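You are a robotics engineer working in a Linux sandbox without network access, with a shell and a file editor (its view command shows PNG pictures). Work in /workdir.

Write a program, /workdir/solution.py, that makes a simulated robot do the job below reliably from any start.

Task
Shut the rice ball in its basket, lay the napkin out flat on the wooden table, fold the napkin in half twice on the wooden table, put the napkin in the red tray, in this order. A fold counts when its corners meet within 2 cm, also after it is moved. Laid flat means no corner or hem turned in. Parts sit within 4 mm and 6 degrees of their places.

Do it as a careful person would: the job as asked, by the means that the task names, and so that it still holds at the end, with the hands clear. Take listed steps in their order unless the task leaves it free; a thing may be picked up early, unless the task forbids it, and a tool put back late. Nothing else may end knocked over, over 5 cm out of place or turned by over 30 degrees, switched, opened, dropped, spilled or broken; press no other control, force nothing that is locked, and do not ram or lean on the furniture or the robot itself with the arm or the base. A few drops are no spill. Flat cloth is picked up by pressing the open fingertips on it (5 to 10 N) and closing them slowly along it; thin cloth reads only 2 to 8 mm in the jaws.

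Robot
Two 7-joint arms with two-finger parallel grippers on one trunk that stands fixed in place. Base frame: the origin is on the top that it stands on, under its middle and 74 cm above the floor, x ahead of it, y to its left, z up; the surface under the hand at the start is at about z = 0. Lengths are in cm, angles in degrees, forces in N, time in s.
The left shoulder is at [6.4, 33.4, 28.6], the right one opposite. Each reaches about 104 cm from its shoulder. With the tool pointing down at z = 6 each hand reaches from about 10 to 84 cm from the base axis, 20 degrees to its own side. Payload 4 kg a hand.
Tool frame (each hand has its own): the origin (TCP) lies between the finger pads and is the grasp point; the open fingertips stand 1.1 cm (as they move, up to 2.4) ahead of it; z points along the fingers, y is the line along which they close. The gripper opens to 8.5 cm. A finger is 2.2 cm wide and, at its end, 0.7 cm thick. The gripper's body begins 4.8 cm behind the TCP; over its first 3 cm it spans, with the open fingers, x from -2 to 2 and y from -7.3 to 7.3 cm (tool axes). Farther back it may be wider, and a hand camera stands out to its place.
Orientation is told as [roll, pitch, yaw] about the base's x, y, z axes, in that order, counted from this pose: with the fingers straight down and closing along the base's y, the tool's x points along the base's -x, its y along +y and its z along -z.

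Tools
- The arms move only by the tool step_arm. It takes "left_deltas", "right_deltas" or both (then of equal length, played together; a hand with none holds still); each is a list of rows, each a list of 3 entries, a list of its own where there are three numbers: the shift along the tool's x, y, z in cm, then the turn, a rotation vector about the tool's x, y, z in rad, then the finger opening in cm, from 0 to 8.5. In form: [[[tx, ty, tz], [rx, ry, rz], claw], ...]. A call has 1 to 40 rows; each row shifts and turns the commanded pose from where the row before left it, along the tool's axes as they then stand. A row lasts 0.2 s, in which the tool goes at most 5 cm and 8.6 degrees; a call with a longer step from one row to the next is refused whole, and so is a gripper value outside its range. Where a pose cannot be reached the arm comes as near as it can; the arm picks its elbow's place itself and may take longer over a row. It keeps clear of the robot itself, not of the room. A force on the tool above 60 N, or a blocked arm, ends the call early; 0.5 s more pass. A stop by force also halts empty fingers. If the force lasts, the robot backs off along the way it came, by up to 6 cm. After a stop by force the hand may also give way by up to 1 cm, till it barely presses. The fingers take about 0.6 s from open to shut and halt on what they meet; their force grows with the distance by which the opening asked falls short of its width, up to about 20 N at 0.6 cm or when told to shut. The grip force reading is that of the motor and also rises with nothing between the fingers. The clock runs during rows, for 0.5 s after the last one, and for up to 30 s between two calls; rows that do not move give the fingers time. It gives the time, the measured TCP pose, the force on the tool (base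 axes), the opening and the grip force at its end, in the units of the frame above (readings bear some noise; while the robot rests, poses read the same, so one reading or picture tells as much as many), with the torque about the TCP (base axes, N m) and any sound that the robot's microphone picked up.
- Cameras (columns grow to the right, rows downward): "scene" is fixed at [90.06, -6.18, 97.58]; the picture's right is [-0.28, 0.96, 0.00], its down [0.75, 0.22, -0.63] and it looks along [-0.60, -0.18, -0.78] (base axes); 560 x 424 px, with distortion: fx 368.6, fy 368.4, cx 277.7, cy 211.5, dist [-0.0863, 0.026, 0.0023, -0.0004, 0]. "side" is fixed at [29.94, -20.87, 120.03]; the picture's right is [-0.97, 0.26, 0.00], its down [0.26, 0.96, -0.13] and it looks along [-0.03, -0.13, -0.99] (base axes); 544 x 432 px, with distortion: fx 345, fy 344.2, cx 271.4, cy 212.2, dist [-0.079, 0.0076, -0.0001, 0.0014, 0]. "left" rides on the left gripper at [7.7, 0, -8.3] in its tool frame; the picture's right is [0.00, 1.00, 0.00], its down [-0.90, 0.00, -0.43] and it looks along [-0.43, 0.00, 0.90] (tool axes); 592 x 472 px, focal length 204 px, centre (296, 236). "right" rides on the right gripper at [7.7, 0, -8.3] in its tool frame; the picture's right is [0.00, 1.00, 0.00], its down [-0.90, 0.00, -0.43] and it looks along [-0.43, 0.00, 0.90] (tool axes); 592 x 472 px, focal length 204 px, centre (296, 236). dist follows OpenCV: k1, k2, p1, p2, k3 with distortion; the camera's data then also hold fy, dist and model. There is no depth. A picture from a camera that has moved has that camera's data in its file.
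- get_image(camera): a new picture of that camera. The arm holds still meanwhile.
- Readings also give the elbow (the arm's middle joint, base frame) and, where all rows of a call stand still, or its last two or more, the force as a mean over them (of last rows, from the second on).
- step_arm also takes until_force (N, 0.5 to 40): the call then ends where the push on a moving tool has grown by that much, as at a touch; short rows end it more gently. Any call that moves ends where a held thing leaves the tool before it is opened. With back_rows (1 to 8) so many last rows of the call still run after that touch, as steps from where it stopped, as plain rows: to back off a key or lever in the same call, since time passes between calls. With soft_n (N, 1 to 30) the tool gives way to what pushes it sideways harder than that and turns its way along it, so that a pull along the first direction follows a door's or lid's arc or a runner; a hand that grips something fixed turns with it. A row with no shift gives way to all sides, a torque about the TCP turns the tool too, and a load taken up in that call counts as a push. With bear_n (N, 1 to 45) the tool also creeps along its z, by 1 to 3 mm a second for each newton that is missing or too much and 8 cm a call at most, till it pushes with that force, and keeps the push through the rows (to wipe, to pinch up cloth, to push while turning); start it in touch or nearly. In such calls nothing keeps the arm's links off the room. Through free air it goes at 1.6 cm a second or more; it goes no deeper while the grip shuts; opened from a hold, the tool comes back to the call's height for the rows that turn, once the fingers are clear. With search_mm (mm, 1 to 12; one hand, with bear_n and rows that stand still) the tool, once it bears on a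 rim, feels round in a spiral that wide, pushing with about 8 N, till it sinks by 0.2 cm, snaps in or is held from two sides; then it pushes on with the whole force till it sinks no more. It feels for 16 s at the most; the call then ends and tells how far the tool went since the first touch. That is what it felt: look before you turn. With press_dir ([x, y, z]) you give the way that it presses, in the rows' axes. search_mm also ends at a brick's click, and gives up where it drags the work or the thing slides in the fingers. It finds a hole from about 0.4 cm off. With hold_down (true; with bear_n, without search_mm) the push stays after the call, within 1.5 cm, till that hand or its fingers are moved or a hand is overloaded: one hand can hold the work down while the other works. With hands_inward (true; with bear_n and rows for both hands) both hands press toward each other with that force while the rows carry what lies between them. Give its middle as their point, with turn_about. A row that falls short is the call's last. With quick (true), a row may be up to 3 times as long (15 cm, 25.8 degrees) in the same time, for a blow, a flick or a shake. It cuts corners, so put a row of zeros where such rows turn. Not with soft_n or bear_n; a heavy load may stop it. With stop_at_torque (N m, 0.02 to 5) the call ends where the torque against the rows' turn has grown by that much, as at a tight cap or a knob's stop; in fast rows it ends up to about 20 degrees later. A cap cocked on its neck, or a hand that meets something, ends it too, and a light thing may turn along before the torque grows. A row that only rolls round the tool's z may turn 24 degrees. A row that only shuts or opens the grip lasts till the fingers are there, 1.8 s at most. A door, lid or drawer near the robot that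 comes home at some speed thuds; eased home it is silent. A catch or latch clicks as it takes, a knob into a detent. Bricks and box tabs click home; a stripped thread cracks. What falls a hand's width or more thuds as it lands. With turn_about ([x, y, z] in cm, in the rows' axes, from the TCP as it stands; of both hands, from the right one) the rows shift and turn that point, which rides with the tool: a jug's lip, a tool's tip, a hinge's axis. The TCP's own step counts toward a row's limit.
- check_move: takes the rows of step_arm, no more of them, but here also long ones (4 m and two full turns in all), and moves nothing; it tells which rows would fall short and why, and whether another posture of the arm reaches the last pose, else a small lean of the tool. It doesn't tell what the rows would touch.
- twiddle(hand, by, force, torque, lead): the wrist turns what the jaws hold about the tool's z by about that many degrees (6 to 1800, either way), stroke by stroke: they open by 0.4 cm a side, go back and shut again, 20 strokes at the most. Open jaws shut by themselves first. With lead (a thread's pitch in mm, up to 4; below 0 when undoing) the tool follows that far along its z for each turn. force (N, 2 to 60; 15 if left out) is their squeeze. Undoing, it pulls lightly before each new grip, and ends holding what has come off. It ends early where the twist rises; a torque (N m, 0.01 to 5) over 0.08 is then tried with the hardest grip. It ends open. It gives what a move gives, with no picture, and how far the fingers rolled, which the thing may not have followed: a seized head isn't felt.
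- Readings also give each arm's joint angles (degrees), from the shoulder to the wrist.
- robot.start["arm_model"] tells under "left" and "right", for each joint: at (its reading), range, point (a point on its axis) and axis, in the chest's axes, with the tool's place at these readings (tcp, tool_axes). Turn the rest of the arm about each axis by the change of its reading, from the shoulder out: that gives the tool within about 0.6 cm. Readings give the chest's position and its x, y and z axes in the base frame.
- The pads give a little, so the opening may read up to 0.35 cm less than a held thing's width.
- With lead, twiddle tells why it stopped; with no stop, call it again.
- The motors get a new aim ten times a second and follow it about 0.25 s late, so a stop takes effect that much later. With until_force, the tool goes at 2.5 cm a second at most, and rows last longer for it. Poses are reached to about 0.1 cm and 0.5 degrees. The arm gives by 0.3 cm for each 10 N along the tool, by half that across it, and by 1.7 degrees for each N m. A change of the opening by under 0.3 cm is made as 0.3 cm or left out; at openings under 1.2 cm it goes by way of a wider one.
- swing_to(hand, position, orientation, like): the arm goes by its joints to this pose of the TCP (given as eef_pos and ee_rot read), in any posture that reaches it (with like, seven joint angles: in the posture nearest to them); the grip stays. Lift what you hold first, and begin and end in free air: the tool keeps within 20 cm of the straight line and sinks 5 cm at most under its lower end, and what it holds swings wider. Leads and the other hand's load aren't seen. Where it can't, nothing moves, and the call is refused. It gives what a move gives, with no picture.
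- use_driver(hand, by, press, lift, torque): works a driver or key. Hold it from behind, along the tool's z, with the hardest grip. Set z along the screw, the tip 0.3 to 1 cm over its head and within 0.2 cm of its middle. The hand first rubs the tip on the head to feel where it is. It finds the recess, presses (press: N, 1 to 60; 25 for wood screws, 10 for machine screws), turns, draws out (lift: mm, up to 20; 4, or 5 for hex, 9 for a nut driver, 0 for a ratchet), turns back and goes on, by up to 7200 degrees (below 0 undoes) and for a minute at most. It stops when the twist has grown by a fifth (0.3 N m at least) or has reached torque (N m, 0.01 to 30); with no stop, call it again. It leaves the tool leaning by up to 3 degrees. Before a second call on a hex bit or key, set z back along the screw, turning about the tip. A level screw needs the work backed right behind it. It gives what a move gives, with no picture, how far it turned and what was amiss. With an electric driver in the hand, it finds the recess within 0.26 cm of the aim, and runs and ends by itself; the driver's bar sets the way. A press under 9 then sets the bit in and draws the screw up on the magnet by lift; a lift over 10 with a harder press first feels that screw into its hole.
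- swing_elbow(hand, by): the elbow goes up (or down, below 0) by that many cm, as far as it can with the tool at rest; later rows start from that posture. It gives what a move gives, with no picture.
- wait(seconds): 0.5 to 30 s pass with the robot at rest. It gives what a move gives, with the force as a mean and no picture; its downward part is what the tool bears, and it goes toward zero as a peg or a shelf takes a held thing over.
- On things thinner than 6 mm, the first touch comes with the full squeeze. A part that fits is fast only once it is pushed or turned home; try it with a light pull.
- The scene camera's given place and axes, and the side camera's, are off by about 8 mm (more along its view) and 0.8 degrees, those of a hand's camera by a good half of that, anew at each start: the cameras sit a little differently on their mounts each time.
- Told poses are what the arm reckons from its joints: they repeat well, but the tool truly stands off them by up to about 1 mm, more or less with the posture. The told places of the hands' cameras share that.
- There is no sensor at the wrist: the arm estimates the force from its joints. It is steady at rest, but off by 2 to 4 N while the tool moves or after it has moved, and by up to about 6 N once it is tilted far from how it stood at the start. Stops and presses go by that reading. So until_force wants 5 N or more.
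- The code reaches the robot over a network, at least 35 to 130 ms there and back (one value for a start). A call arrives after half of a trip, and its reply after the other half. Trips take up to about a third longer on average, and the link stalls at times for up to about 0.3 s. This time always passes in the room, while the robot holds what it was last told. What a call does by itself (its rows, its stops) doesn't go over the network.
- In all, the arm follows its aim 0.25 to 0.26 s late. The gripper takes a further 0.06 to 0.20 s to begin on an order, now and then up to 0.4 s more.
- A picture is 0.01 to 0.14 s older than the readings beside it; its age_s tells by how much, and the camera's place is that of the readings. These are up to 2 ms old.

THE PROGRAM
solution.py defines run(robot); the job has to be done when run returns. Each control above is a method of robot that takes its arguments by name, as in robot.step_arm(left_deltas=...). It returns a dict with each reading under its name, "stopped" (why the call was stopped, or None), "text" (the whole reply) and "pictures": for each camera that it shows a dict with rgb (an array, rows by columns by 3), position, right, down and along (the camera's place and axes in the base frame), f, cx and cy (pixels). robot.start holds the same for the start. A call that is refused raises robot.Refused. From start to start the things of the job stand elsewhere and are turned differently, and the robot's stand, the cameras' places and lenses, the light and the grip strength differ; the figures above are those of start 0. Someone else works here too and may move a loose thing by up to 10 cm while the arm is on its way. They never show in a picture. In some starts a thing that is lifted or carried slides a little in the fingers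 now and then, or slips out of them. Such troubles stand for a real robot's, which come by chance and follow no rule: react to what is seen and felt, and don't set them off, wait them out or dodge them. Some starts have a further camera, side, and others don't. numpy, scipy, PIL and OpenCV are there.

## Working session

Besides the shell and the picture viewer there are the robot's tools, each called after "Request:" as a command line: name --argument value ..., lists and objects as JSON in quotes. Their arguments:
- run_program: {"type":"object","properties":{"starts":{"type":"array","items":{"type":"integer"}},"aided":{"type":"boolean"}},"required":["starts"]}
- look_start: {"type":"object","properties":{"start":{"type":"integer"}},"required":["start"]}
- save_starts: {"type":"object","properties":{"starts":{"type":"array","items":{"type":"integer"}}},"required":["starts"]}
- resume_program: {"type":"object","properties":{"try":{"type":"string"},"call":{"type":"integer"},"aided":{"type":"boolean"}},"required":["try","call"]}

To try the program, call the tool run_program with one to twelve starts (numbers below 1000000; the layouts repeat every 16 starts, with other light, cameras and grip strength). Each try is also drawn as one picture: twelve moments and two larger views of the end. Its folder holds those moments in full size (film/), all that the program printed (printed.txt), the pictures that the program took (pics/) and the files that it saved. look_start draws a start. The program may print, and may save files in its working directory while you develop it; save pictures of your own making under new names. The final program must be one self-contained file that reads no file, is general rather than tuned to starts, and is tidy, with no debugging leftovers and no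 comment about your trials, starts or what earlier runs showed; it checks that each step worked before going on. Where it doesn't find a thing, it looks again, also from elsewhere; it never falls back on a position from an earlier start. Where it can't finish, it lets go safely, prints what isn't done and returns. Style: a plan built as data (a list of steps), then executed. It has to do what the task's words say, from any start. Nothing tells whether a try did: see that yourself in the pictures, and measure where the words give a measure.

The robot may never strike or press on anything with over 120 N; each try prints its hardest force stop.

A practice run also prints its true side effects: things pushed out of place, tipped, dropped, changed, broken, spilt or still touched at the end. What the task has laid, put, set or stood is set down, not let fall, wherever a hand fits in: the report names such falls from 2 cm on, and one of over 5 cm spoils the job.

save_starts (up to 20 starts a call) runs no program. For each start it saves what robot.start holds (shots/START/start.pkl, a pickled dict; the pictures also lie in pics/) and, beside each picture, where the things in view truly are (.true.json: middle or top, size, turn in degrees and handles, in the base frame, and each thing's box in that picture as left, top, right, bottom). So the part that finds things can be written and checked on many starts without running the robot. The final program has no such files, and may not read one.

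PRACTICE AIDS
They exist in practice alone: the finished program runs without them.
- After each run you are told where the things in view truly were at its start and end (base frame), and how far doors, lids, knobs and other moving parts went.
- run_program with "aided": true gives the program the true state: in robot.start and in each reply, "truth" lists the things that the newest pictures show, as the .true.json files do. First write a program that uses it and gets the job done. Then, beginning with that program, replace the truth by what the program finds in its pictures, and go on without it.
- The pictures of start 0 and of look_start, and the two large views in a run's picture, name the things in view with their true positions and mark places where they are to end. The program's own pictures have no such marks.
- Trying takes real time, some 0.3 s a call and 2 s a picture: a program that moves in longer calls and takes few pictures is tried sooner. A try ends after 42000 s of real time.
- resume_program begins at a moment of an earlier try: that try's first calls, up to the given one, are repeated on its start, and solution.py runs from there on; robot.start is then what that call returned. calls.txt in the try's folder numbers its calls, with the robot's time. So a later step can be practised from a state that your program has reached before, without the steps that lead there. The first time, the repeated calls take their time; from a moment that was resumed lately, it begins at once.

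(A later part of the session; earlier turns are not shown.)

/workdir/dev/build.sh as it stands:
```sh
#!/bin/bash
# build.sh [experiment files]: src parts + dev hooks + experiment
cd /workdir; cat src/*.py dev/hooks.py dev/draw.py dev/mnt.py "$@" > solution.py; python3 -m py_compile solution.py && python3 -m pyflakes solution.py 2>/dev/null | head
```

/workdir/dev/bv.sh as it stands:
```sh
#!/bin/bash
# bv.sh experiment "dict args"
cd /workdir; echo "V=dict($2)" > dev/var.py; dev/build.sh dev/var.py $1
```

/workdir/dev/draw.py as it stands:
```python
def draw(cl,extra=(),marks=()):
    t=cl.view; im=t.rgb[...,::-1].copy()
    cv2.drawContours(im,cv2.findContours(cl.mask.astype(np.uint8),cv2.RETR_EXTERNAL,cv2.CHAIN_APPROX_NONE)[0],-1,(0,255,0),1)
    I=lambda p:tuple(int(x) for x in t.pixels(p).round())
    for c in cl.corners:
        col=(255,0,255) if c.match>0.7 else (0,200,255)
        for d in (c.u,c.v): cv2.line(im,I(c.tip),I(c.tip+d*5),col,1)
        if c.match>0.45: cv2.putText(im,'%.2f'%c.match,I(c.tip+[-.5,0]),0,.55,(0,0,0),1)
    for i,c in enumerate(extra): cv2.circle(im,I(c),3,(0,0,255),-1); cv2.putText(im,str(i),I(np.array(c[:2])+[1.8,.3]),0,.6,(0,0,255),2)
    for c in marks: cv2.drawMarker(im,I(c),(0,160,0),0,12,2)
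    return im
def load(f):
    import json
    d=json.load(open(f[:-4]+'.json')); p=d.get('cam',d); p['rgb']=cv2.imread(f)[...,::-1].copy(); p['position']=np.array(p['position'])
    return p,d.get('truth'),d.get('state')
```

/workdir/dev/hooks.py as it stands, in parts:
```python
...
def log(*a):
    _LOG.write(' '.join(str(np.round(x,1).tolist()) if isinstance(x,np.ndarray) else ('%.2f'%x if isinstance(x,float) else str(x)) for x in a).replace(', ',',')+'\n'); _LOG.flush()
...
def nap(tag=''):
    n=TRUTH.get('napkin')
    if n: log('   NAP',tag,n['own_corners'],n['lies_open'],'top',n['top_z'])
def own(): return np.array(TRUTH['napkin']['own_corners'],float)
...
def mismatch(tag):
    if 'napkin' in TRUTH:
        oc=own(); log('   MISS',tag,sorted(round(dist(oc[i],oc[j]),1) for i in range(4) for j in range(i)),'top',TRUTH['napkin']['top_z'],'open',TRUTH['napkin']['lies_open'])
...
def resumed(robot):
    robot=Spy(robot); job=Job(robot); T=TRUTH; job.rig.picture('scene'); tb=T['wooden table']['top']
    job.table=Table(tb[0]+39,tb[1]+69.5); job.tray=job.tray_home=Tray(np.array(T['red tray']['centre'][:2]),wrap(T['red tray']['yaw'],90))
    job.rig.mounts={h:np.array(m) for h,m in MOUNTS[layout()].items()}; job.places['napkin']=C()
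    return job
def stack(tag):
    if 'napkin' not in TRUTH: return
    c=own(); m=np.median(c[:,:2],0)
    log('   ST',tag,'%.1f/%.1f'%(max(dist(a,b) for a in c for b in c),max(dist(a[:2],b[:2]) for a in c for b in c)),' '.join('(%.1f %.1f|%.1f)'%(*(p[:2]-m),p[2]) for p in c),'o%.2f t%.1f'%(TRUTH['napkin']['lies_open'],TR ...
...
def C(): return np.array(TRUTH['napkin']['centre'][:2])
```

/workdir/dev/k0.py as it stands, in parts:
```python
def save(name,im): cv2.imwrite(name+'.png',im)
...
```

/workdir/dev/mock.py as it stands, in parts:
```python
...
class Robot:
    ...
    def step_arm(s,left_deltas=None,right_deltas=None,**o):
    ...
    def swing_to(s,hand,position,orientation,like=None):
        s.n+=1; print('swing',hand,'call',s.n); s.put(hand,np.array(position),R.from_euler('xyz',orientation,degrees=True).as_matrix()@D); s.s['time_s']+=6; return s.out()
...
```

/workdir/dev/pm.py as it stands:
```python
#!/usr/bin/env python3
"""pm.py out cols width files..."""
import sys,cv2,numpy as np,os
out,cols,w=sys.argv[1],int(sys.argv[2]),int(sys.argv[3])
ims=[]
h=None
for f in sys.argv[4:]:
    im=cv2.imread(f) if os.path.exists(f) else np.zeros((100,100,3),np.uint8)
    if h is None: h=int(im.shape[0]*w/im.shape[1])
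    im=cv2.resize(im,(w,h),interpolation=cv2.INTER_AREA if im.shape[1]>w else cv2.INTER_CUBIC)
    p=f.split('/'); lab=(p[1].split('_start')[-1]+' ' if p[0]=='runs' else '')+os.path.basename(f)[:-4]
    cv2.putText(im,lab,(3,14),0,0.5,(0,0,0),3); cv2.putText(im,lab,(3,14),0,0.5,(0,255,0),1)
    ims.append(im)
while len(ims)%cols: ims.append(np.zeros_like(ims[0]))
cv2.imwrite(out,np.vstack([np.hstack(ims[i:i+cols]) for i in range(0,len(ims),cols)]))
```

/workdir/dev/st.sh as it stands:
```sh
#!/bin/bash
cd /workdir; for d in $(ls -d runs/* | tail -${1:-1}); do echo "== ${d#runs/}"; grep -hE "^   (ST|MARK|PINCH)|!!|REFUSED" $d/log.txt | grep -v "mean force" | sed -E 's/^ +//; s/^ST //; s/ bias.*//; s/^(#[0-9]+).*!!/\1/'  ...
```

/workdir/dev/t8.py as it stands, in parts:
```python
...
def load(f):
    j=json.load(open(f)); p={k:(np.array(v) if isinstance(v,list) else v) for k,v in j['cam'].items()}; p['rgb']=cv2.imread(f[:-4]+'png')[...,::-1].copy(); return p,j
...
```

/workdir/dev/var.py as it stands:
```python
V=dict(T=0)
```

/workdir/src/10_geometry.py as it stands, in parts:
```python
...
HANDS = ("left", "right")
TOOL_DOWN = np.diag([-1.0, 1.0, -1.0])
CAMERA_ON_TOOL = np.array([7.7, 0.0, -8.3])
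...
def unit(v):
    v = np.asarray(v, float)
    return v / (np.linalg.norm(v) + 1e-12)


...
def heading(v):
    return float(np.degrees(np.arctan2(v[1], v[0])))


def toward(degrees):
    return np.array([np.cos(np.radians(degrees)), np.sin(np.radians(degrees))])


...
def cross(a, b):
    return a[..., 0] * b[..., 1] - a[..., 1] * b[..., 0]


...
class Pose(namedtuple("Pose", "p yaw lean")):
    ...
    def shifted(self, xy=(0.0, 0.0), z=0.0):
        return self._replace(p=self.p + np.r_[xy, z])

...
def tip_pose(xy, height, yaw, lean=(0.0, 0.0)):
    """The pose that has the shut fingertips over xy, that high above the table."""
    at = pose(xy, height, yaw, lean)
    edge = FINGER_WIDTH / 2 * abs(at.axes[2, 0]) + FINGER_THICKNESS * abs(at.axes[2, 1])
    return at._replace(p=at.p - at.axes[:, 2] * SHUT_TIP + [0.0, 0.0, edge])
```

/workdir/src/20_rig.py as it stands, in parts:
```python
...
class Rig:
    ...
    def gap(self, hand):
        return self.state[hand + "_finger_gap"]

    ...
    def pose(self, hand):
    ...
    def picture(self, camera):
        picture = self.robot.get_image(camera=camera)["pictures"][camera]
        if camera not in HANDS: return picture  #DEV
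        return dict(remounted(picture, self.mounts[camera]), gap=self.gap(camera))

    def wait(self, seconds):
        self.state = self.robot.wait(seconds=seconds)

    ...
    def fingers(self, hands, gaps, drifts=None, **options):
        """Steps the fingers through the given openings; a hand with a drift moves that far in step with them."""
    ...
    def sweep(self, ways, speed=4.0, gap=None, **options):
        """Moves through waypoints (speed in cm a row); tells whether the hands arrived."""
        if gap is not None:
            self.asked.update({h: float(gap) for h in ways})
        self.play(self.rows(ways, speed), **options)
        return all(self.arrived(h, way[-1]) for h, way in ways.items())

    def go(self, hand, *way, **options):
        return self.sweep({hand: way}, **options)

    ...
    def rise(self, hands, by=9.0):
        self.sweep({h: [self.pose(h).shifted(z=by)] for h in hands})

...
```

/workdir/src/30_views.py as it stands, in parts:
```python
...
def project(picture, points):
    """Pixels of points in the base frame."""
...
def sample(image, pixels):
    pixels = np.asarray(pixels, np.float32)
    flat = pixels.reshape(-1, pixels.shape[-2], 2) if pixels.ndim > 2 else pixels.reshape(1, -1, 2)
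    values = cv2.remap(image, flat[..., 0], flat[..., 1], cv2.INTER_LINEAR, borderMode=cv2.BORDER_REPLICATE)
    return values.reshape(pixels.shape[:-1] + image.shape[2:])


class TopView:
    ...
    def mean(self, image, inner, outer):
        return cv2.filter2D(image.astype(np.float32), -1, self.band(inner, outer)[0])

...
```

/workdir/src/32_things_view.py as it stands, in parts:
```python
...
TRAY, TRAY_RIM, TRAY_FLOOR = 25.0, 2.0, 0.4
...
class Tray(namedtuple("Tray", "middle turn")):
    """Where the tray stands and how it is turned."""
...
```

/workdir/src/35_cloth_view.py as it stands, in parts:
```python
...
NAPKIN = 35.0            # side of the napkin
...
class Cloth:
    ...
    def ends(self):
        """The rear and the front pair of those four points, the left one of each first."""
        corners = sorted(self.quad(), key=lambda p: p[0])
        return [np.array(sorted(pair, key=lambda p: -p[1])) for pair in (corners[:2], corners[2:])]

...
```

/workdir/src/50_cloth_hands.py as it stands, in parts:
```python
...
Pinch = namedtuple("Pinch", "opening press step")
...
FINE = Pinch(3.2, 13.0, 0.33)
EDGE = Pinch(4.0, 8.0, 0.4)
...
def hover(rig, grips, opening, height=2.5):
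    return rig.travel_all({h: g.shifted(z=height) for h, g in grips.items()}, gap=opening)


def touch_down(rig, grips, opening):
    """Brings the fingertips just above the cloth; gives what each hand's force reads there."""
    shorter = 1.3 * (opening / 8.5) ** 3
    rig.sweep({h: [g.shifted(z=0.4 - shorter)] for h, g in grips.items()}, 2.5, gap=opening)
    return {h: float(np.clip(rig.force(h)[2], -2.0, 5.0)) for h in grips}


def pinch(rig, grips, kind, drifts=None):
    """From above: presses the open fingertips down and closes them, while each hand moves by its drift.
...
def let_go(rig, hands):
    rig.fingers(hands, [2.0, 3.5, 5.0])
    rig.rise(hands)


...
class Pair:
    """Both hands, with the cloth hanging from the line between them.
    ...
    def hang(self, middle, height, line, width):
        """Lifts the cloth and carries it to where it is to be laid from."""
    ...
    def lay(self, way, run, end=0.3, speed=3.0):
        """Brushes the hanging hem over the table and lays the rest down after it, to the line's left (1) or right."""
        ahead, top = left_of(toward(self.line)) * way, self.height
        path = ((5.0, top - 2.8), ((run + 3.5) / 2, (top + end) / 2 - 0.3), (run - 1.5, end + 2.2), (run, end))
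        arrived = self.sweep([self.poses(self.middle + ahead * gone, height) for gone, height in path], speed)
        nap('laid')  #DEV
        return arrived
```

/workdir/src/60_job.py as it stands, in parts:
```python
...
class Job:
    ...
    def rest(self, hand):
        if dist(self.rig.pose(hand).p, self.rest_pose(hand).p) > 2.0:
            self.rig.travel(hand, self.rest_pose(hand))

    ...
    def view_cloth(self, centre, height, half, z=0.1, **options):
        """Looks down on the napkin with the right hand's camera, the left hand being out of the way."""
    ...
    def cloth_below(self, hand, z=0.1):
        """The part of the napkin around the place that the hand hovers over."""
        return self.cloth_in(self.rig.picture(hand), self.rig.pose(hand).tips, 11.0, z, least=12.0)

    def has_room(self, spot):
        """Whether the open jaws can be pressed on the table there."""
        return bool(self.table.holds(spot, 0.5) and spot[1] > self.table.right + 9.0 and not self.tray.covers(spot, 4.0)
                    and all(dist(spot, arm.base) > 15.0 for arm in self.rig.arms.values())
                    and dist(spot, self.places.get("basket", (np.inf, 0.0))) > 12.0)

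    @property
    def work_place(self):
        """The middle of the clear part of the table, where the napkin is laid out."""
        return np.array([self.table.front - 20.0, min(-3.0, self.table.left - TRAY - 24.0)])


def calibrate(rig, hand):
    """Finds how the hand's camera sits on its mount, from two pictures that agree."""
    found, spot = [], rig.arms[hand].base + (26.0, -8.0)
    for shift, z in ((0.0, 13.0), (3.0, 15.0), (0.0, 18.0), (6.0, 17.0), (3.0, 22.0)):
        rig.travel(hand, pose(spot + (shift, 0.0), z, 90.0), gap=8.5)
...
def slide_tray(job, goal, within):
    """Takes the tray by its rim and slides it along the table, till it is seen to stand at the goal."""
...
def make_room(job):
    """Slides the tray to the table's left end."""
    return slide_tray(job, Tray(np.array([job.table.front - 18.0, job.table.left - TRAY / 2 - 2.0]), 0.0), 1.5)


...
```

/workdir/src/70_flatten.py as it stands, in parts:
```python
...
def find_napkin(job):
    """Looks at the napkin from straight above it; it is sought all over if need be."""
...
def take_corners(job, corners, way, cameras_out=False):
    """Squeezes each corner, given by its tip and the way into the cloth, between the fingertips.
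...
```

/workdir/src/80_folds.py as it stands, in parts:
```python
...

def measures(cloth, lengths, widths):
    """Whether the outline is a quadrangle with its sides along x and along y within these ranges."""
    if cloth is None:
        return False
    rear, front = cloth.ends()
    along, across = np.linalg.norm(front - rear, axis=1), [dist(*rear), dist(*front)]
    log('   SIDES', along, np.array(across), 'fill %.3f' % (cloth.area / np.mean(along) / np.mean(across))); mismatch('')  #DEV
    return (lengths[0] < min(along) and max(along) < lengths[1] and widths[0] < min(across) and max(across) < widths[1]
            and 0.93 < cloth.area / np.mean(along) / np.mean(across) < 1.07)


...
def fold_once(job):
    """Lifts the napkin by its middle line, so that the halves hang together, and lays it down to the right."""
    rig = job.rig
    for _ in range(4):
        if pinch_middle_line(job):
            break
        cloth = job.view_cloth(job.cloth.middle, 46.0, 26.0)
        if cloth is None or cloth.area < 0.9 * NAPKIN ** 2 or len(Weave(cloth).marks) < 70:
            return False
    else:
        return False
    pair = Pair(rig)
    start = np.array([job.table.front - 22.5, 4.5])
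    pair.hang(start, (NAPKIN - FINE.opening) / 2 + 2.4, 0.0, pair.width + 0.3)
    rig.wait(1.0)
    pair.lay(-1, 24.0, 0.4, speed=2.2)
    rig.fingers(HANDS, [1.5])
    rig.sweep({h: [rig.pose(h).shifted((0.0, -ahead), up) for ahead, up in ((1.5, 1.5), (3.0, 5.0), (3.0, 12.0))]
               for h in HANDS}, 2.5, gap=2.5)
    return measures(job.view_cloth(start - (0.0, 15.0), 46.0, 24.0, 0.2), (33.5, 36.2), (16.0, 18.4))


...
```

View /workdir/v/a.png

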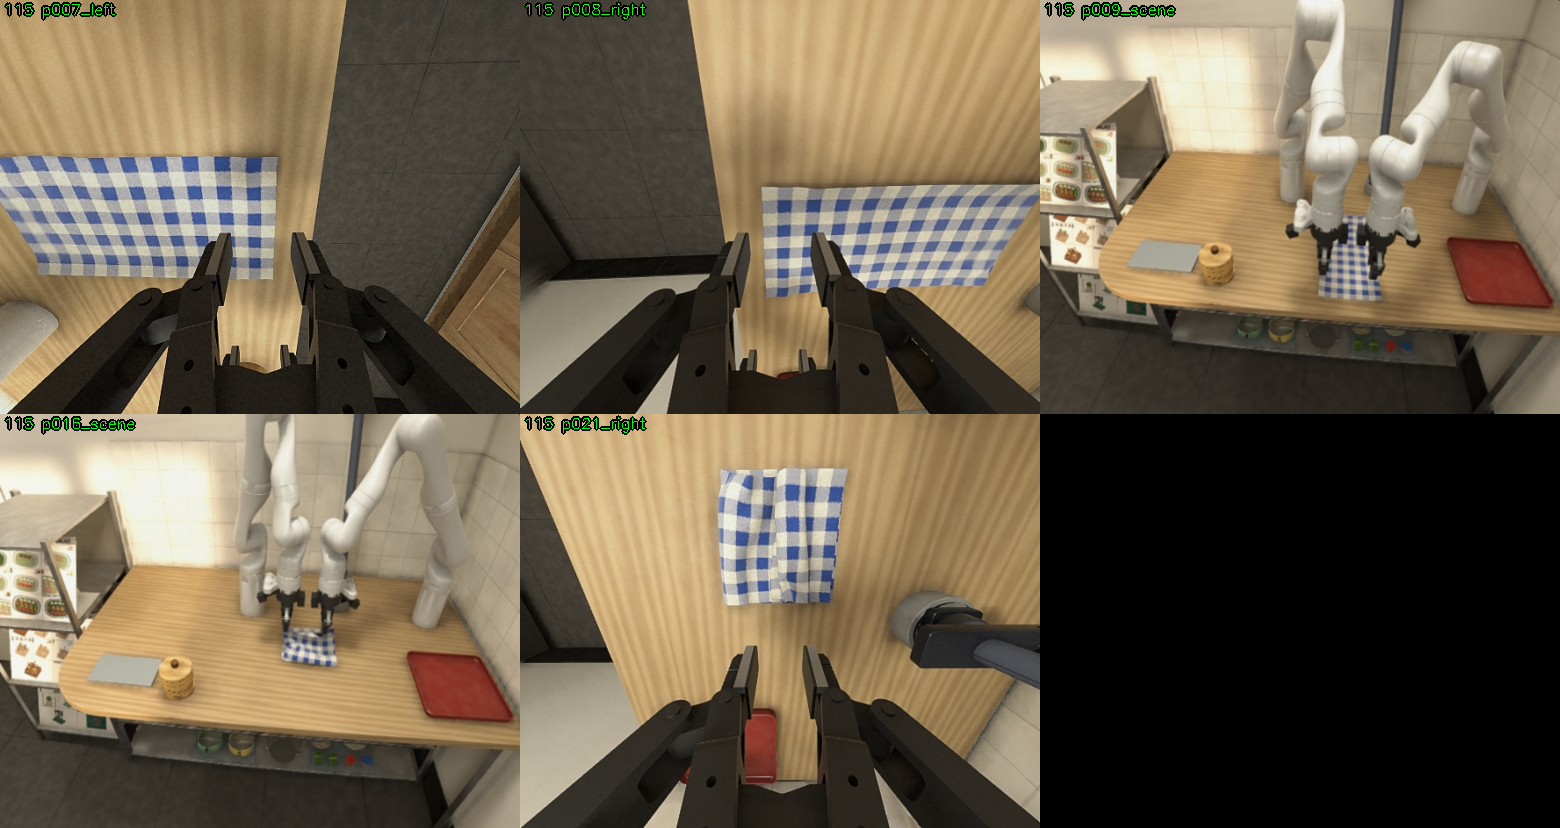

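```bash
cd /workdir; cp src/80_folds.py dev/old_80_folds.py; python3 - <<'E'
p='src/80_folds.py'; s=open(p).read()
i=s.index("    pair = Pair(rig)\n    start = np.array([job.table.front - 22.5")
s=s[:i]+'''    pair, run = Pair(rig), 24.0
    start = np.array([job.table.front - 20.5, NAPKIN / 4 - 1.0 - run])
    pair.hang(start, (NAPKIN - FINE.opening) / 2 + 2.4, 0.0, pair.width + 0.3)
    rig.wait(1.0)
    pair.lay(1, run, 0.4, speed=2.2)
    rig.fingers(HANDS, [1.5])
    rig.sweep({h: [rig.pose(h).shifted((0.0, ahead), up) for ahead, up in ((1.5, 1.5), (3.0, 5.0), (3.0, 12.0))]
               for h in HANDS}, 2.5, gap=2.5)
    return measures(job.view_cloth(np.array([start[0], 0.0]), 46.0, 24.0, 0.2), (33.5, 36.2), (16.0, 18.4))


def pinch_front_edge(job, way):
    """Rolls up the front edge of both layers: one finger of each hand stays on the cloth, the other pushes the edge."""
    rig, (left, right) = job.rig, job.cloth.ends()[1]
    across = unit(right - left)
    edges = {"left": left + across * 1.1, "right": right - across * V.get('inset', 3.8)}
    grips = {h: tip_pose(edges[h] + way * (EDGE.opening / 2 - EDGE_CLEARANCE), 0.0, heading(way) + turn, way * 3.0)
             for h, turn in zip(HANDS, (90.0, -90.0))}
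    if not hover(rig, grips, EDGE.opening, 10.0):
        return False
    for hand, edge in edges.items():
        cloth = job.cloth_below(hand, 0.2)
        border = cloth.outline - edge if cloth else np.zeros((0, 2))
        border = border[(abs(border @ across) < 0.8) & (abs(border @ way) < 1.5)]
        if len(border) < 8:
            return False
        log('   MARK edge', hand, float(np.percentile(border @ way, 25)))  #DEV
        grips[hand] = grips[hand].shifted(way * np.percentile(border @ way, 25))
    return pinch(rig, grips, EDGE, {h: way * EDGE.opening / 2 for h in HANDS})


def fold_again(job):
    """Carries the front edge over to the rear edge; the open fingers then go on and tip the rolled edge over."""
    rig = job.rig
    rear, front = (ends.mean(0) for ends in job.cloth.ends())
    way = unit(rear - front)
    if not pinch_front_edge(job, way):
        return False
    held, carry = {h: rig.pose(h) for h in HANDS}, NAPKIN - 2 * (EDGE.opening - EDGE_CLEARANCE)

    def along(stations, turn=0.0):
        return {h: [tip_pose(held[h].tips[:2] + way * gone, height, held[h].yaw + side * turn) for gone, height in stations]
                for h, side in zip(HANDS, (-1, 1))}

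    arc = ((0.02, 2.0), (0.15, 5.6), (0.5, 8.0), (0.85, 5.6), (1.0, 2.5), (1.0, 0.9))
    rig.sweep(along([(carry * share, height) for share, height in arc]), 2.0)
    stack('down')  #DEV
    rig.fingers(HANDS, np.linspace(1.3, 3.0, 4))
    stack('opened')  #DEV
    rig.sweep(along([(carry + 6.0, 1.2)], 12.0), 1.0)
    rig.rise(HANDS)
    stack('swept')  #DEV
    return measures(job.view_cloth(rear - way * NAPKIN / 4, 30.0, 16.0, 0.3), (16.0, 18.6), (16.0, 18.6))


def put_in_tray(job):
    """Lifts the folded napkin by both ends of its last crease and lays it into the tray."""
    rig = job.rig
    tips = job.cloth.ends()[1]
    line = heading(tips[1] - tips[0])
    if not take_corners(job, {"left": (tips[0], toward(line - 45.0)), "right": (tips[1], toward(line - 135.0))}, 1, True):
        let_go(rig, HANDS)
        return False
    stack('pinched'); rig.picture('scene')  #DEV
    pair = Pair(rig)
    end = job.tray.middle + toward(job.tray.turn) * (NAPKIN / 4 - 0.3)
    pair.hang(end - toward(job.tray.turn) * 23.0, NAPKIN / 2 + 1.5, job.tray.turn - 90.0, pair.width)
    rig.picture('scene'); stack('hung'); log('   MARK held', [rig.gap(h) for h in HANDS])  #DEV
    pair.lay(1, 23.0, TRAY_FLOOR + 0.4, speed=2.2)
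    stack('laid')  #DEV
    let_go(rig, HANDS)
    job.view_cloth(job.tray.middle, 30.0, 16.0, TRAY_FLOOR + 0.3, beside_tray=False)
    stack('tray')  #DEV
    return True
'''
s=s.replace("def measures(","EDGE_CLEARANCE = 0.5     # how far outside an edge the finger is set down that is to push it\n\n\ndef measures(")
open(p,'w').write(s)
p='src/60_job.py'; s=open(p).read()
s=s.replace('''    @property
    def work_place(self):
        """The middle of the clear part of the table, where the napkin is laid out."""
        return np.array([self.table.front - 20.0, min(-3.0, self.table.left - TRAY - 24.0)])
''','''    @property
    def tray_place(self):
        """Where the tray stands while the napkin is worked on: in front of the left arm."""
        return np.array([self.table.front - 16.5, min(27.5, self.table.left - TRAY / 2 - 2.0)])

    @property
    def work_place(self):
        """The middle of the clear part of the table, where the napkin is laid out."""
        return np.array([self.table.front - 20.0, self.tray_place[1] - 34.5])
''')
s=s.replace('''    """Slides the tray to the table's left end."""
    return slide_tray(job, Tray(np.array([job.table.front - 18.0, job.table.left - TRAY / 2 - 2.0]), 0.0), 1.5)''','''    return slide_tray(job, Tray(job.tray_place, 0.0), 1.5)''')
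open(p,'w').write(s)
E
cat > dev/e25.py <<'E'
def run(robot):
    job=resumed(robot); rig=job.rig; f=V.get('f',0)
    if f<1:
        make_room(job); find_napkin(job); log('   MARK once', fold_once(job), rig.robot.n); mismatch('')
    else: job.view_cloth(C(),46. if f==1 else 30.,24.,.2)
    if f<2: log('   MARK twice', fold_again(job), rig.robot.n)
    if V.get('T',1): put_in_tray(job)
E
sed -i 's/ST|MARK|PINCH/ST|MARK|PINCH|MISS|ERR/' dev/st.sh; dev/bv.sh dev/e25.py "f=0"
```

```text
(no output)
```

Request:
resume_program --try "044_start114" --call 119 --aided true

```text
start 114: the program ran to its end; ended at 310 s after 64 calls; force stops 0; side effects: rice tray was pushed out of place; picture: runs/049_start114/film.png
truly, at the start (base frame, cm): rice basket middle [43.6, -55.7, 4.0], turned 107.0 degrees; sticky rice ball middle [36.9, -66.2, 2.2], turned 1.0 degrees; woven lid middle [37.5, -85.1, 3.6], turned 150.0 degrees; napkin middle [15.5, -86.2, 1.7], its own corners [[20.6, -82.9, 0.1], [25.5, -90.4, 0.8], [16.0, -95.5, 0.1], [3.2, -81.4, 0.1]], 33% lying open; wooden table top [16.5, -27.5, 0.0], turned -90.0 degrees; rice tray top [37.8, -6.6, 0.4], turned 113.0 degrees; red tray middle [37.8, -6.6, 1.0], turned 113.0 degrees
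truly, at the end (base frame, cm): rice basket middle [43.7, -55.7, 4.0], turned 107.0 degrees; sticky rice ball middle [43.7, -55.7, 5.6], turned 1.0 degrees; woven lid middle [43.7, -55.8, 7.6], turned 147.0 degrees; napkin middle [40.5, 25.0, 1.0], its own corners [[32.8, 16.5, 1.2], [30.8, 16.9, 0.6], [34.6, 15.6, 0.7], [34.2, 16.2, 0.7]], 25% lying open; wooden table top [16.5, -27.5, 0.0], turned -90.0 degrees; rice tray top [38.5, 27.4, 0.4], turned 90.0 degrees; red tray middle [38.5, 27.4, 1.0], turned 90.0 degrees
```

```bash
cd /workdir; dev/st.sh; d=$(ls -d runs/* | tail -1); grep -E "^#.* L .* R " $d/log.txt | cut -c1-190 | tail -22 | awk 'NR%2==0';  python3 dev/pm.py v/a.png 3 520 $(ls $d/p0*_*.png | tail -6)
```

```text
== 049_start114
PINCH [0.21,0.21]
ERR [0.8,0.3]
#20 right hand out of reach,approached as far as the arm can: row 1
MISS  [0.4,1.1,34.8,35.2,35.3,35.7] top 1.50 open 0.51
MARK once True 26
MISS  [0.4,1.1,34.8,35.2,35.3,35.7] top 1.50 open 0.51
MARK edge left 0.25
MARK edge right 0.00
PINCH [0.36,0.21]
down 13.3/13.3 (-2.2 -1.2|1.0) (-2.6 -0.8|0.1) (10.3 2.2|1.2) (2.2 0.9|3.3) o0.26 t3.3
opened 13.3/13.3 (-0.9 -1.0|1.0) (-1.4 -0.6|0.1) (11.6 2.5|1.2) (0.9 0.6|3.0) o0.26 t3.0
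swept 2.0/1.9 (-0.1 -0.4|0.7) (-0.4 0.1|0.1) (1.5 -0.1|0.5) (0.1 0.0|0.7) o0.26 t1.6
MISS  [0.4,0.8,0.8,1.4,1.6,2.0] top 1.60 open 0.26
MARK twice False 42
PINCH [0.21,0.24]
pinched 2.1/2.1 (-0.1 -0.3|0.5) (-0.6 0.1|0.1) (1.5 -0.1|0.5) (0.1 0.1|0.5) o0.21 t3.6
#52 the left upper arm leant on something,up to 63 N / hardest press of base,trunk or arm so far: 61 N / stops so far: 1 / stopped
hung 6.8/1.3 (-0.1 0.2|5.7) (0.1 0.8|3.2) (0.1 -0.6|9.9) (-0.4 -0.2|7.9) o0.10 t22.0
MARK held [0.21,0.24]
#54 the left upper arm leant on something,up to 45 N / hardest press of base,trunk or arm so far: 61 N / stops so far: 1
laid 3.8/3.6 (-0.7 0.1|1.2) (-2.4 0.5|1.9) (1.0 -0.8|0.8) (0.7 -0.1|0.8) o0.22 t4.2
#55 hardest press of base,trunk or arm so far: 61 N / stops so far: 1
#56 hardest press of base,trunk or arm so far: 61 N / stops so far: 1
#57 hardest press of base,trunk or arm so far: 61 N / stops so far: 2 / stopped in row 4 (left hand): the arm was blocked (arm nea
#58 right hand out of reach,approached as far as the arm can: row 2 (row 2: the arm would meet the other arm; short by 2.2 cm and 
#59 swing_to REFUSED it found no way there; nothing moved
#60 left hand out of reach,approached as far as the arm can: row 1 / hardest press of base,trunk or arm so far: 61 N / stops so fa
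#61 left hand out of reach,approached as far as the arm can: row 1 (row 1: the arm would meet the other arm; short by 1.0 cm and 0
#62 right hand out of reach,approached as far as the arm can: row 3 (row 3: the arm would meet the other arm; short by 1.0 cm and 
#63 left hand out of reach,approached as far as the arm can: row 1 (row 1: the arm would meet the other arm; short by 0.7 cm and 0
tray 4.0/4.0 (-0.7 0.1|1.2) (-2.7 0.5|0.6) (1.1 -0.8|0.7) (0.7 -0.2|0.7) o0.25 t2.8
#32 t=259.4 step_ L [51.2,8.0,2.7] [-3,0,-90] g3.99/0 F[0,0,0] el[34,18,56] j7=-115 R [50.8,-4.4,2.7] [3,0,90] g3.99/0 F[-1,1,1] el[33,-16,56] j7=-117 
#34 t=263.7 step_ L [49.5,7.9,2.5] [-2,-1,-90] g0.36/11 F[3,-1,10] el[33,18,57] j7=-116 R [49.0,-4.3,2.5] [3,0,90] g0.21/41 F[2,1,6] el[32,-16,57] j7=-117 
#36 t=265.6 step_ L [49.2,8.0,2.6] [-3,0,-90] g0.36/11 F[0,-1,2] el[33,18,57] j7=-115 R [48.8,-4.4,2.6] [3,0,90] g0.21/40 F[2,2,3] el[32,-16,57] j7=-117 
#38 t=271.8 step_ L [21.0,7.8,3.3] [0,0,-90] g3.00/0 F[0,-1,0] el[17,14,65] j7=-143 R [20.6,-4.4,3.3] [0,0,90] g2.97/0 F[0,0,1] el[16,-13,64] j7=-144 
#40 t=275.6 step_ L [15.1,7.9,12.6] [0,0,-102] g3.00/0 F[0,-1,-2] el[9,24,70] j7=-146 R [14.6,-4.4,12.7] [0,0,102] g2.97/0 F[0,0,1] el[9,-22,69] j7=-148 
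#43 t=281.0 step_ L [33.8,8.5,12.5] [0,0,-136] g6.00/0 F[0,0,0] el[17,21,67] j7=-78 R [33.7,-7.3,12.5] [0,0,134] g6.09/0 F[0,0,1] el[18,-21,67] j7=-85 
#47 t=284.8 step_ L [33.9,8.5,1.9] [0,0,-136] g6.03/1 F[0,-1,6] el[24,15,62] j7=-74 R [33.5,-7.6,1.9] [0,0,134] g6.09/0 F[-1,-1,6] el[24,-15,62] j7=-82 
#49 t=288.7 step_ L [33.9,6.7,2.4] [0,0,-136] g0.21/42 F[1,5,8] el[23,14,62] j7=-76 R [33.7,-5.9,2.4] [0,0,134] g0.24/41 F[-1,-3,7] el[24,-15,62] j7=-84 
#52 t=293.2 step_ L [24.4,31.4,20.9] [-1,0,-135] g0.21/41 F[0,-1,-1] el[0,38,70] j7=-58 R [24.4,18.9,21.3] [0,0,135] g0.24/41 F[0,-1,3] el[13,-9,62] j7=-112 !! the left upper arm leant on so
#55 t=299.2 step_ L [47.3,31.5,3.2] [0,0,-134] g5.01/0 F[0,0,1] el[32,26,61] j7=-26 R [47.5,19.0,3.2] [0,0,136] g5.04/0 F[0,0,2] el[29,-3,47] j7=-92 !! hardest press of base,trunk or arm so 
#57 t=303.1 step_ L [45.4,30.8,14.5] [0,0,-134] g5.01/0 F[0,-1,0] el[23,19,64] j7=-16 R [44.2,20.7,14.0] [0,0,145] g5.04/0 F[-2,2,1] el[26,-4,52] j7=-88 !! hardest press of base,trunk or arm
```

View /workdir/v/a.png

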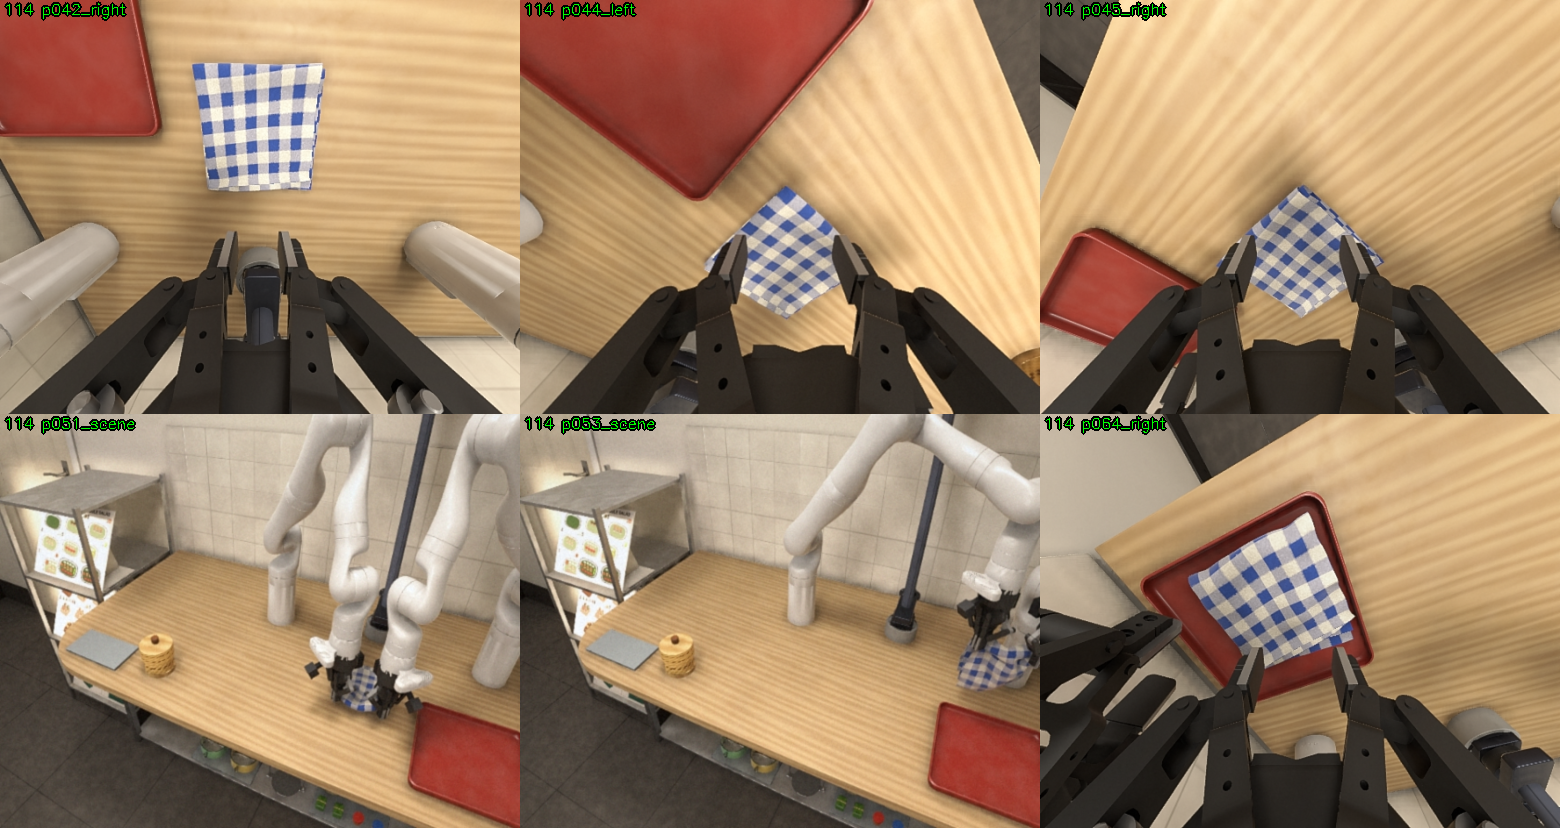

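```bash
cd /workdir
cat > dev/e26.py <<'E'
def run(robot):
    job=resumed(robot); rig=job.rig; c=own(); f=c[np.argsort(-c[:,0])[:2]]; log('   MARK corners',f)
    edge=np.array([f[:,0].max()+V.get('dx',0.),f[:,1].max()+V.get('inset',1.3)]); way=np.array([-1.,0]); K=Pinch(*V.get('K',EDGE)); h='left'
    # observer
    tilt=np.radians(14); z=np.r_[toward(66)*np.cos(tilt),-np.sin(tilt)]; x=np.r_[toward(156),0.]; R=np.c_[x,np.cross(z,x),z]
    cam=np.r_[edge+(-1.,-12.),3.6]; p=cam-R@CAMERA_ON_TOOL
    job.rest('left'); rig.fingers(['right'],[0.])
    rig.state=rig.robot.swing_to(hand='right',position=(p+[0,0,14]).tolist(),orientation=Rotation.from_matrix(R@TOOL_DOWN).as_euler('xyz',degrees=True).tolist())
    rig.state=rig.robot.step_arm(right_deltas=[[(R.T@[0,0,-2.]).tolist(),[0,0,0],0.]]*7)
    g=tip_pose(edge+way*(K.opening/2-V.get('out',.5)),0.,270.,way*V.get('lean',3.))
    hover(rig,{h:g},K.opening,6.)
    force=K.press+touch_down(rig,{h:g},K.opening)[h]
    rig.fingers([h],[K.opening]*5,bear_n=force); rig.picture('right'); nap()
    gaps=[*np.arange(K.opening-K.step,1.19,-K.step),0.]; n=len(gaps)//3
    for part in (gaps[:n],gaps[n:2*n],gaps[2*n:-1],gaps[-1:]):
        rig.fingers([h],part,{h:way*(rig.asked[h]-part[-1])/2},bear_n=force); rig.picture('right'); nap()
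    rig.go(h,rig.pose(h).shifted(z=.5),speed=.6); rig.go(h,rig.pose(h).shifted(z=2.5),speed=1.); rig.picture('right'); nap(); log('   PINCH',rig.gap(h))
    np.save('target.npy',np.r_[edge+(-1.8,0),1.])
E
cat > dev/side.py <<'E'
"""side.py out n : close-ups around target.npy of the last n tries"""
exec(open('/workdir/dev/off.py').read())
rows=[]
for d in sorted(glob.glob('runs/*'))[-int(sys.argv[2]):]:
    t=np.load(d+'/target.npy'); tiles=[]
    for f in sorted(glob.glob(d+'/p*_right.png')):
        p,T,st=load(f); v=unit(t-p['position']); r=unit(np.cross(v,[0,0,1])); u=np.cross(r,v)
        a,b=np.meshgrid(np.linspace(-4,4,520),np.linspace(3.2,-2.2,351))
        tiles.append(sample(p['rgb'],project(p,t+a[...,None]*r+b[...,None]*u))[...,::-1])
    while len(tiles)%3: tiles.append(0*tiles[0])
    rows+=[np.hstack(tiles[i:i+3]) for i in range(0,len(tiles),3)]
cv2.imwrite(sys.argv[1],np.vstack(rows))
E
dev/bv.sh dev/e26.py "lean=3"
```

```text
(no output)
```

Request:
resume_program --try "049_start114" --call 26 --aided true

```text
start 114: the program crashed; ended at 43 s after 4 calls; force stops 0; side effects: rice ball broken; rice ball is still touched; picture: runs/050_start114/film.png
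truly, at the start (base frame, cm): rice basket middle [43.6, -55.7, 4.0], turned 107.0 degrees; sticky rice ball middle [36.9, -66.2, 2.2], turned 1.0 degrees; woven lid middle [37.5, -85.1, 3.6], turned 150.0 degrees; napkin middle [15.5, -86.2, 1.7], its own corners [[20.6, -82.9, 0.1], [25.5, -90.4, 0.8], [16.0, -95.5, 0.1], [3.2, -81.4, 0.1]], 33% lying open; wooden table top [16.5, -27.5, 0.0], turned -90.0 degrees; rice tray top [37.8, -6.6, 0.4], turned 113.0 degrees; red tray middle [37.8, -6.6, 1.0], turned 113.0 degrees
truly, at the end (base frame, cm): rice basket middle [43.6, -55.7, 4.0], turned 107.0 degrees; sticky rice ball middle [37.1, -66.2, 2.2], turned 1.0 degrees; woven lid middle [37.5, -85.1, 3.6], turned 150.0 degrees; napkin middle [15.5, -86.2, 1.7], its own corners [[20.6, -82.9, 0.1], [25.5, -90.4, 0.8], [16.0, -95.5, 0.1], [3.2, -81.4, 0.1]], 33% lying open; wooden table top [16.5, -27.5, 0.0], turned -90.0 degrees; rice tray top [37.8, -6.6, 0.4], turned 113.0 degrees; rice board middle [45.8, -77.3, 0.5], turned 90.0 degrees; red tray middle [37.8, -6.6, 1.0], turned 113.0 degrees
Traceback (most recent call last):
  File "solution.py", line 1727, in run
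    rig.state=rig.robot.swing_to(hand='right',position=(p+[0,0,14]).tolist(),orientation=Rotation.from_matrix(R@TOOL_DOWN).as_euler('xyz',degrees=True).tolist())
              ~~~~~~~~~~~~~~~~~~^^^^^^^^^^^^^^^^^^^^^^^^^^^^^^^^^^^^^^^^^^^^^^^^^^^^^^^^^^^^^^^^^^^^^^^^^^^^^^^^^^^^^^^^^^^^^^^^^^^^^^^^^^^^^^^^^^^^^^^^^^^^^^^^^
  File "solution.py", line 1662, in call
    try: o=f(**kw)
           ~^^^^^^
Refused: it found no way there; nothing moved
```

```bash
cd /workdir; dev/st.sh; d=$(ls -d runs/* | tail -1); grep -E "^#.* [LR] |NAP" $d/log.txt | cut -c1-150; python3 dev/side.py v/a.png 1; head -30 $d/calls.txt | tail -3; wc -l $d/calls.txt
```

```text
== 050_start114
MARK corners [[25.5,-90.4,0.8],[20.6,-82.9,0.1]]
#4 swing_to REFUSED it found no way there; nothing moved
           ~~~~~~~~~~~~^^
Refused: it found no way there; nothing moved
#2 t=41.4 step_ L [37.0,27.0,23.9] [0,0,180] g8.52/0 F[-1,-2,0] el[10,32,70] j7=-9 
#3 t=42.8 step_ R [37.0,-66.3,4.8] [0,0,90] g3.96/35 F[1,-2,3] el[26,-51,61] j7=-34 
27 39.5 s get_image
28 41.4 s step_arm
29 42.8 s step_arm
29 runs/050_start114/calls.txtTraceback (most recent call last):
  File "/workdir/dev/side.py", line 5, in <module>
    t=np.load(d+'/target.npy'); tiles=[]
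    fid = stack.enter_context(open(os.fspath(file), "rb"))
                              ~~~~^^^^^^^^^^^^^^^^^^^^^^^
FileNotFoundError: [Errno 2] No such file or directory: 'runs/050_start114/target.npy'
```

```bash
cd /workdir; sed -n '144,146p;161p' runs/049_start114/calls.txt
```

```text
144 246.2 s step_arm
145 246.3 s get_image
146 249.9 s step_arm
161 278.6 s get_image
```

Request:
resume_program --try "049_start114" --call 145 --aided true

```text
start 114: the program ran to its end; ended at 273 s after 20 calls; force stops 0; side effects: rice tray was pushed out of place; napkin is still touched; picture: runs/051_start114/film.png
truly, at the start (base frame, cm): rice basket middle [43.6, -55.7, 4.0], turned 107.0 degrees; sticky rice ball middle [36.9, -66.2, 2.2], turned 1.0 degrees; woven lid middle [37.5, -85.1, 3.6], turned 150.0 degrees; napkin middle [15.5, -86.2, 1.7], its own corners [[20.6, -82.9, 0.1], [25.5, -90.4, 0.8], [16.0, -95.5, 0.1], [3.2, -81.4, 0.1]], 33% lying open; wooden table top [16.5, -27.5, 0.0], turned -90.0 degrees; rice tray top [37.8, -6.6, 0.4], turned 113.0 degrees; red tray middle [37.8, -6.6, 1.0], turned 113.0 degrees
truly, at the end (base frame, cm): rice basket middle [43.7, -55.7, 4.0], turned 107.0 degrees; woven lid middle [43.7, -55.8, 7.6], turned 147.0 degrees; napkin middle [34.5, -0.2, 0.4], its own corners [[17.1, -8.7, 1.1], [16.6, -8.3, 0.1], [48.4, -7.4, 3.6], [48.4, -8.0, 3.0]], 48% lying open; wooden table top [16.5, -27.5, 0.0], turned -90.0 degrees; rice tray top [38.1, 27.4, 0.4], turned 90.0 degrees; red tray middle [38.1, 27.4, 1.0], turned 90.0 degrees
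```

```bash
cd /workdir; dev/st.sh; d=$(ls -d runs/* | tail -1); grep -E "^#.* [LR] |NAP" $d/log.txt | cut -c1-150; python3 dev/side.py v/a.png 1
```

```text
== 051_start114
MARK corners [[51.9,-8.3,0.3],[51.5,-8.2,0.2]]
PINCH 0.24
#2 t=247.4 step_ R [27.9,-0.1,37.4] [0,3,-180] g0.00/33 F[0,0,1] el[12,-28,70] j7=-62 
#3 t=252.2 swing R [61.2,-14.6,15.6] [76,0,-24] g0.00/33 F[-1,0,4] el[34,-60,44] j7=-111 
#4 t=254.2 step_ R [61.2,-14.7,1.6] [76,0,-24] g0.00/33 F[1,3,3] el[38,-61,32] j7=-99 
#5 t=261.1 swing L [50.6,-6.9,10.0] [-3,0,-90] g2.49/0 F[0,-1,1] el[31,12,55] j7=-129 
#6 t=262.4 step_ L [50.5,-6.9,8.5] [-3,0,-90] g3.99/0 F[0,-1,0] el[31,12,54] j7=-129 
#7 t=263.9 step_ L [50.5,-6.9,2.7] [-3,0,-90] g3.99/0 F[1,-1,0] el[33,10,52] j7=-128 
#8 t=265.5 step_ L [50.6,-6.9,2.3] [-3,0,-90] g3.99/1 F[0,0,8] el[33,10,52] j7=-128 
   NAP  [[16.7,-8.5,1.0],[16.2,-8.1,0.1],[51.6,-8.1,0.2],[52.0,-8.3,0.3]] 0.51 top 1.50
#10 t=266.6 step_ L [50.5,-6.9,2.4] [-2,0,-90] g3.27/1 F[4,0,8] el[33,10,52] j7=-129 
   NAP  [[17.1,-8.8,1.1],[16.6,-8.3,0.1],[51.9,-8.1,0.2],[51.9,-8.3,0.5]] 0.50 top 1.60
#12 t=267.6 step_ L [50.0,-6.9,2.5] [-2,0,-90] g2.31/1 F[2,0,9] el[32,10,52] j7=-129 
   NAP  [[17.1,-8.8,1.1],[16.6,-8.3,0.1],[50.9,-8.1,0.2],[50.9,-8.3,0.5]] 0.50 top 1.50
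#14 t=268.9 step_ L [49.4,-7.0,2.5] [-3,0,-90] g1.23/0 F[2,0,9] el[32,10,52] j7=-129 
   NAP  [[17.1,-8.8,1.1],[16.6,-8.3,0.1],[49.1,-7.5,1.1],[49.7,-8.3,0.6]] 0.49 top 1.70
#16 t=270.3 step_ L [48.9,-7.0,2.6] [-2,0,-90] g0.45/6 F[2,-2,9] el[32,10,53] j7=-129 
   NAP  [[17.1,-8.7,1.1],[16.6,-8.3,0.1],[48.8,-7.5,1.2],[48.9,-8.3,0.6]] 0.48 top 1.80
#18 t=271.6 step_ L [48.6,-6.9,2.6] [-3,0,-90] g0.24/41 F[2,-2,3] el[32,10,53] j7=-129 
#19 t=273.1 step_ L [48.5,-6.8,4.9] [-3,0,-90] g0.24/41 F[-1,0,-1] el[31,10,54] j7=-129 
   NAP  [[17.1,-8.7,1.1],[16.6,-8.3,0.1],[48.4,-7.3,3.6],[48.4,-8.0,3.0]] 0.48 top 4.20
```

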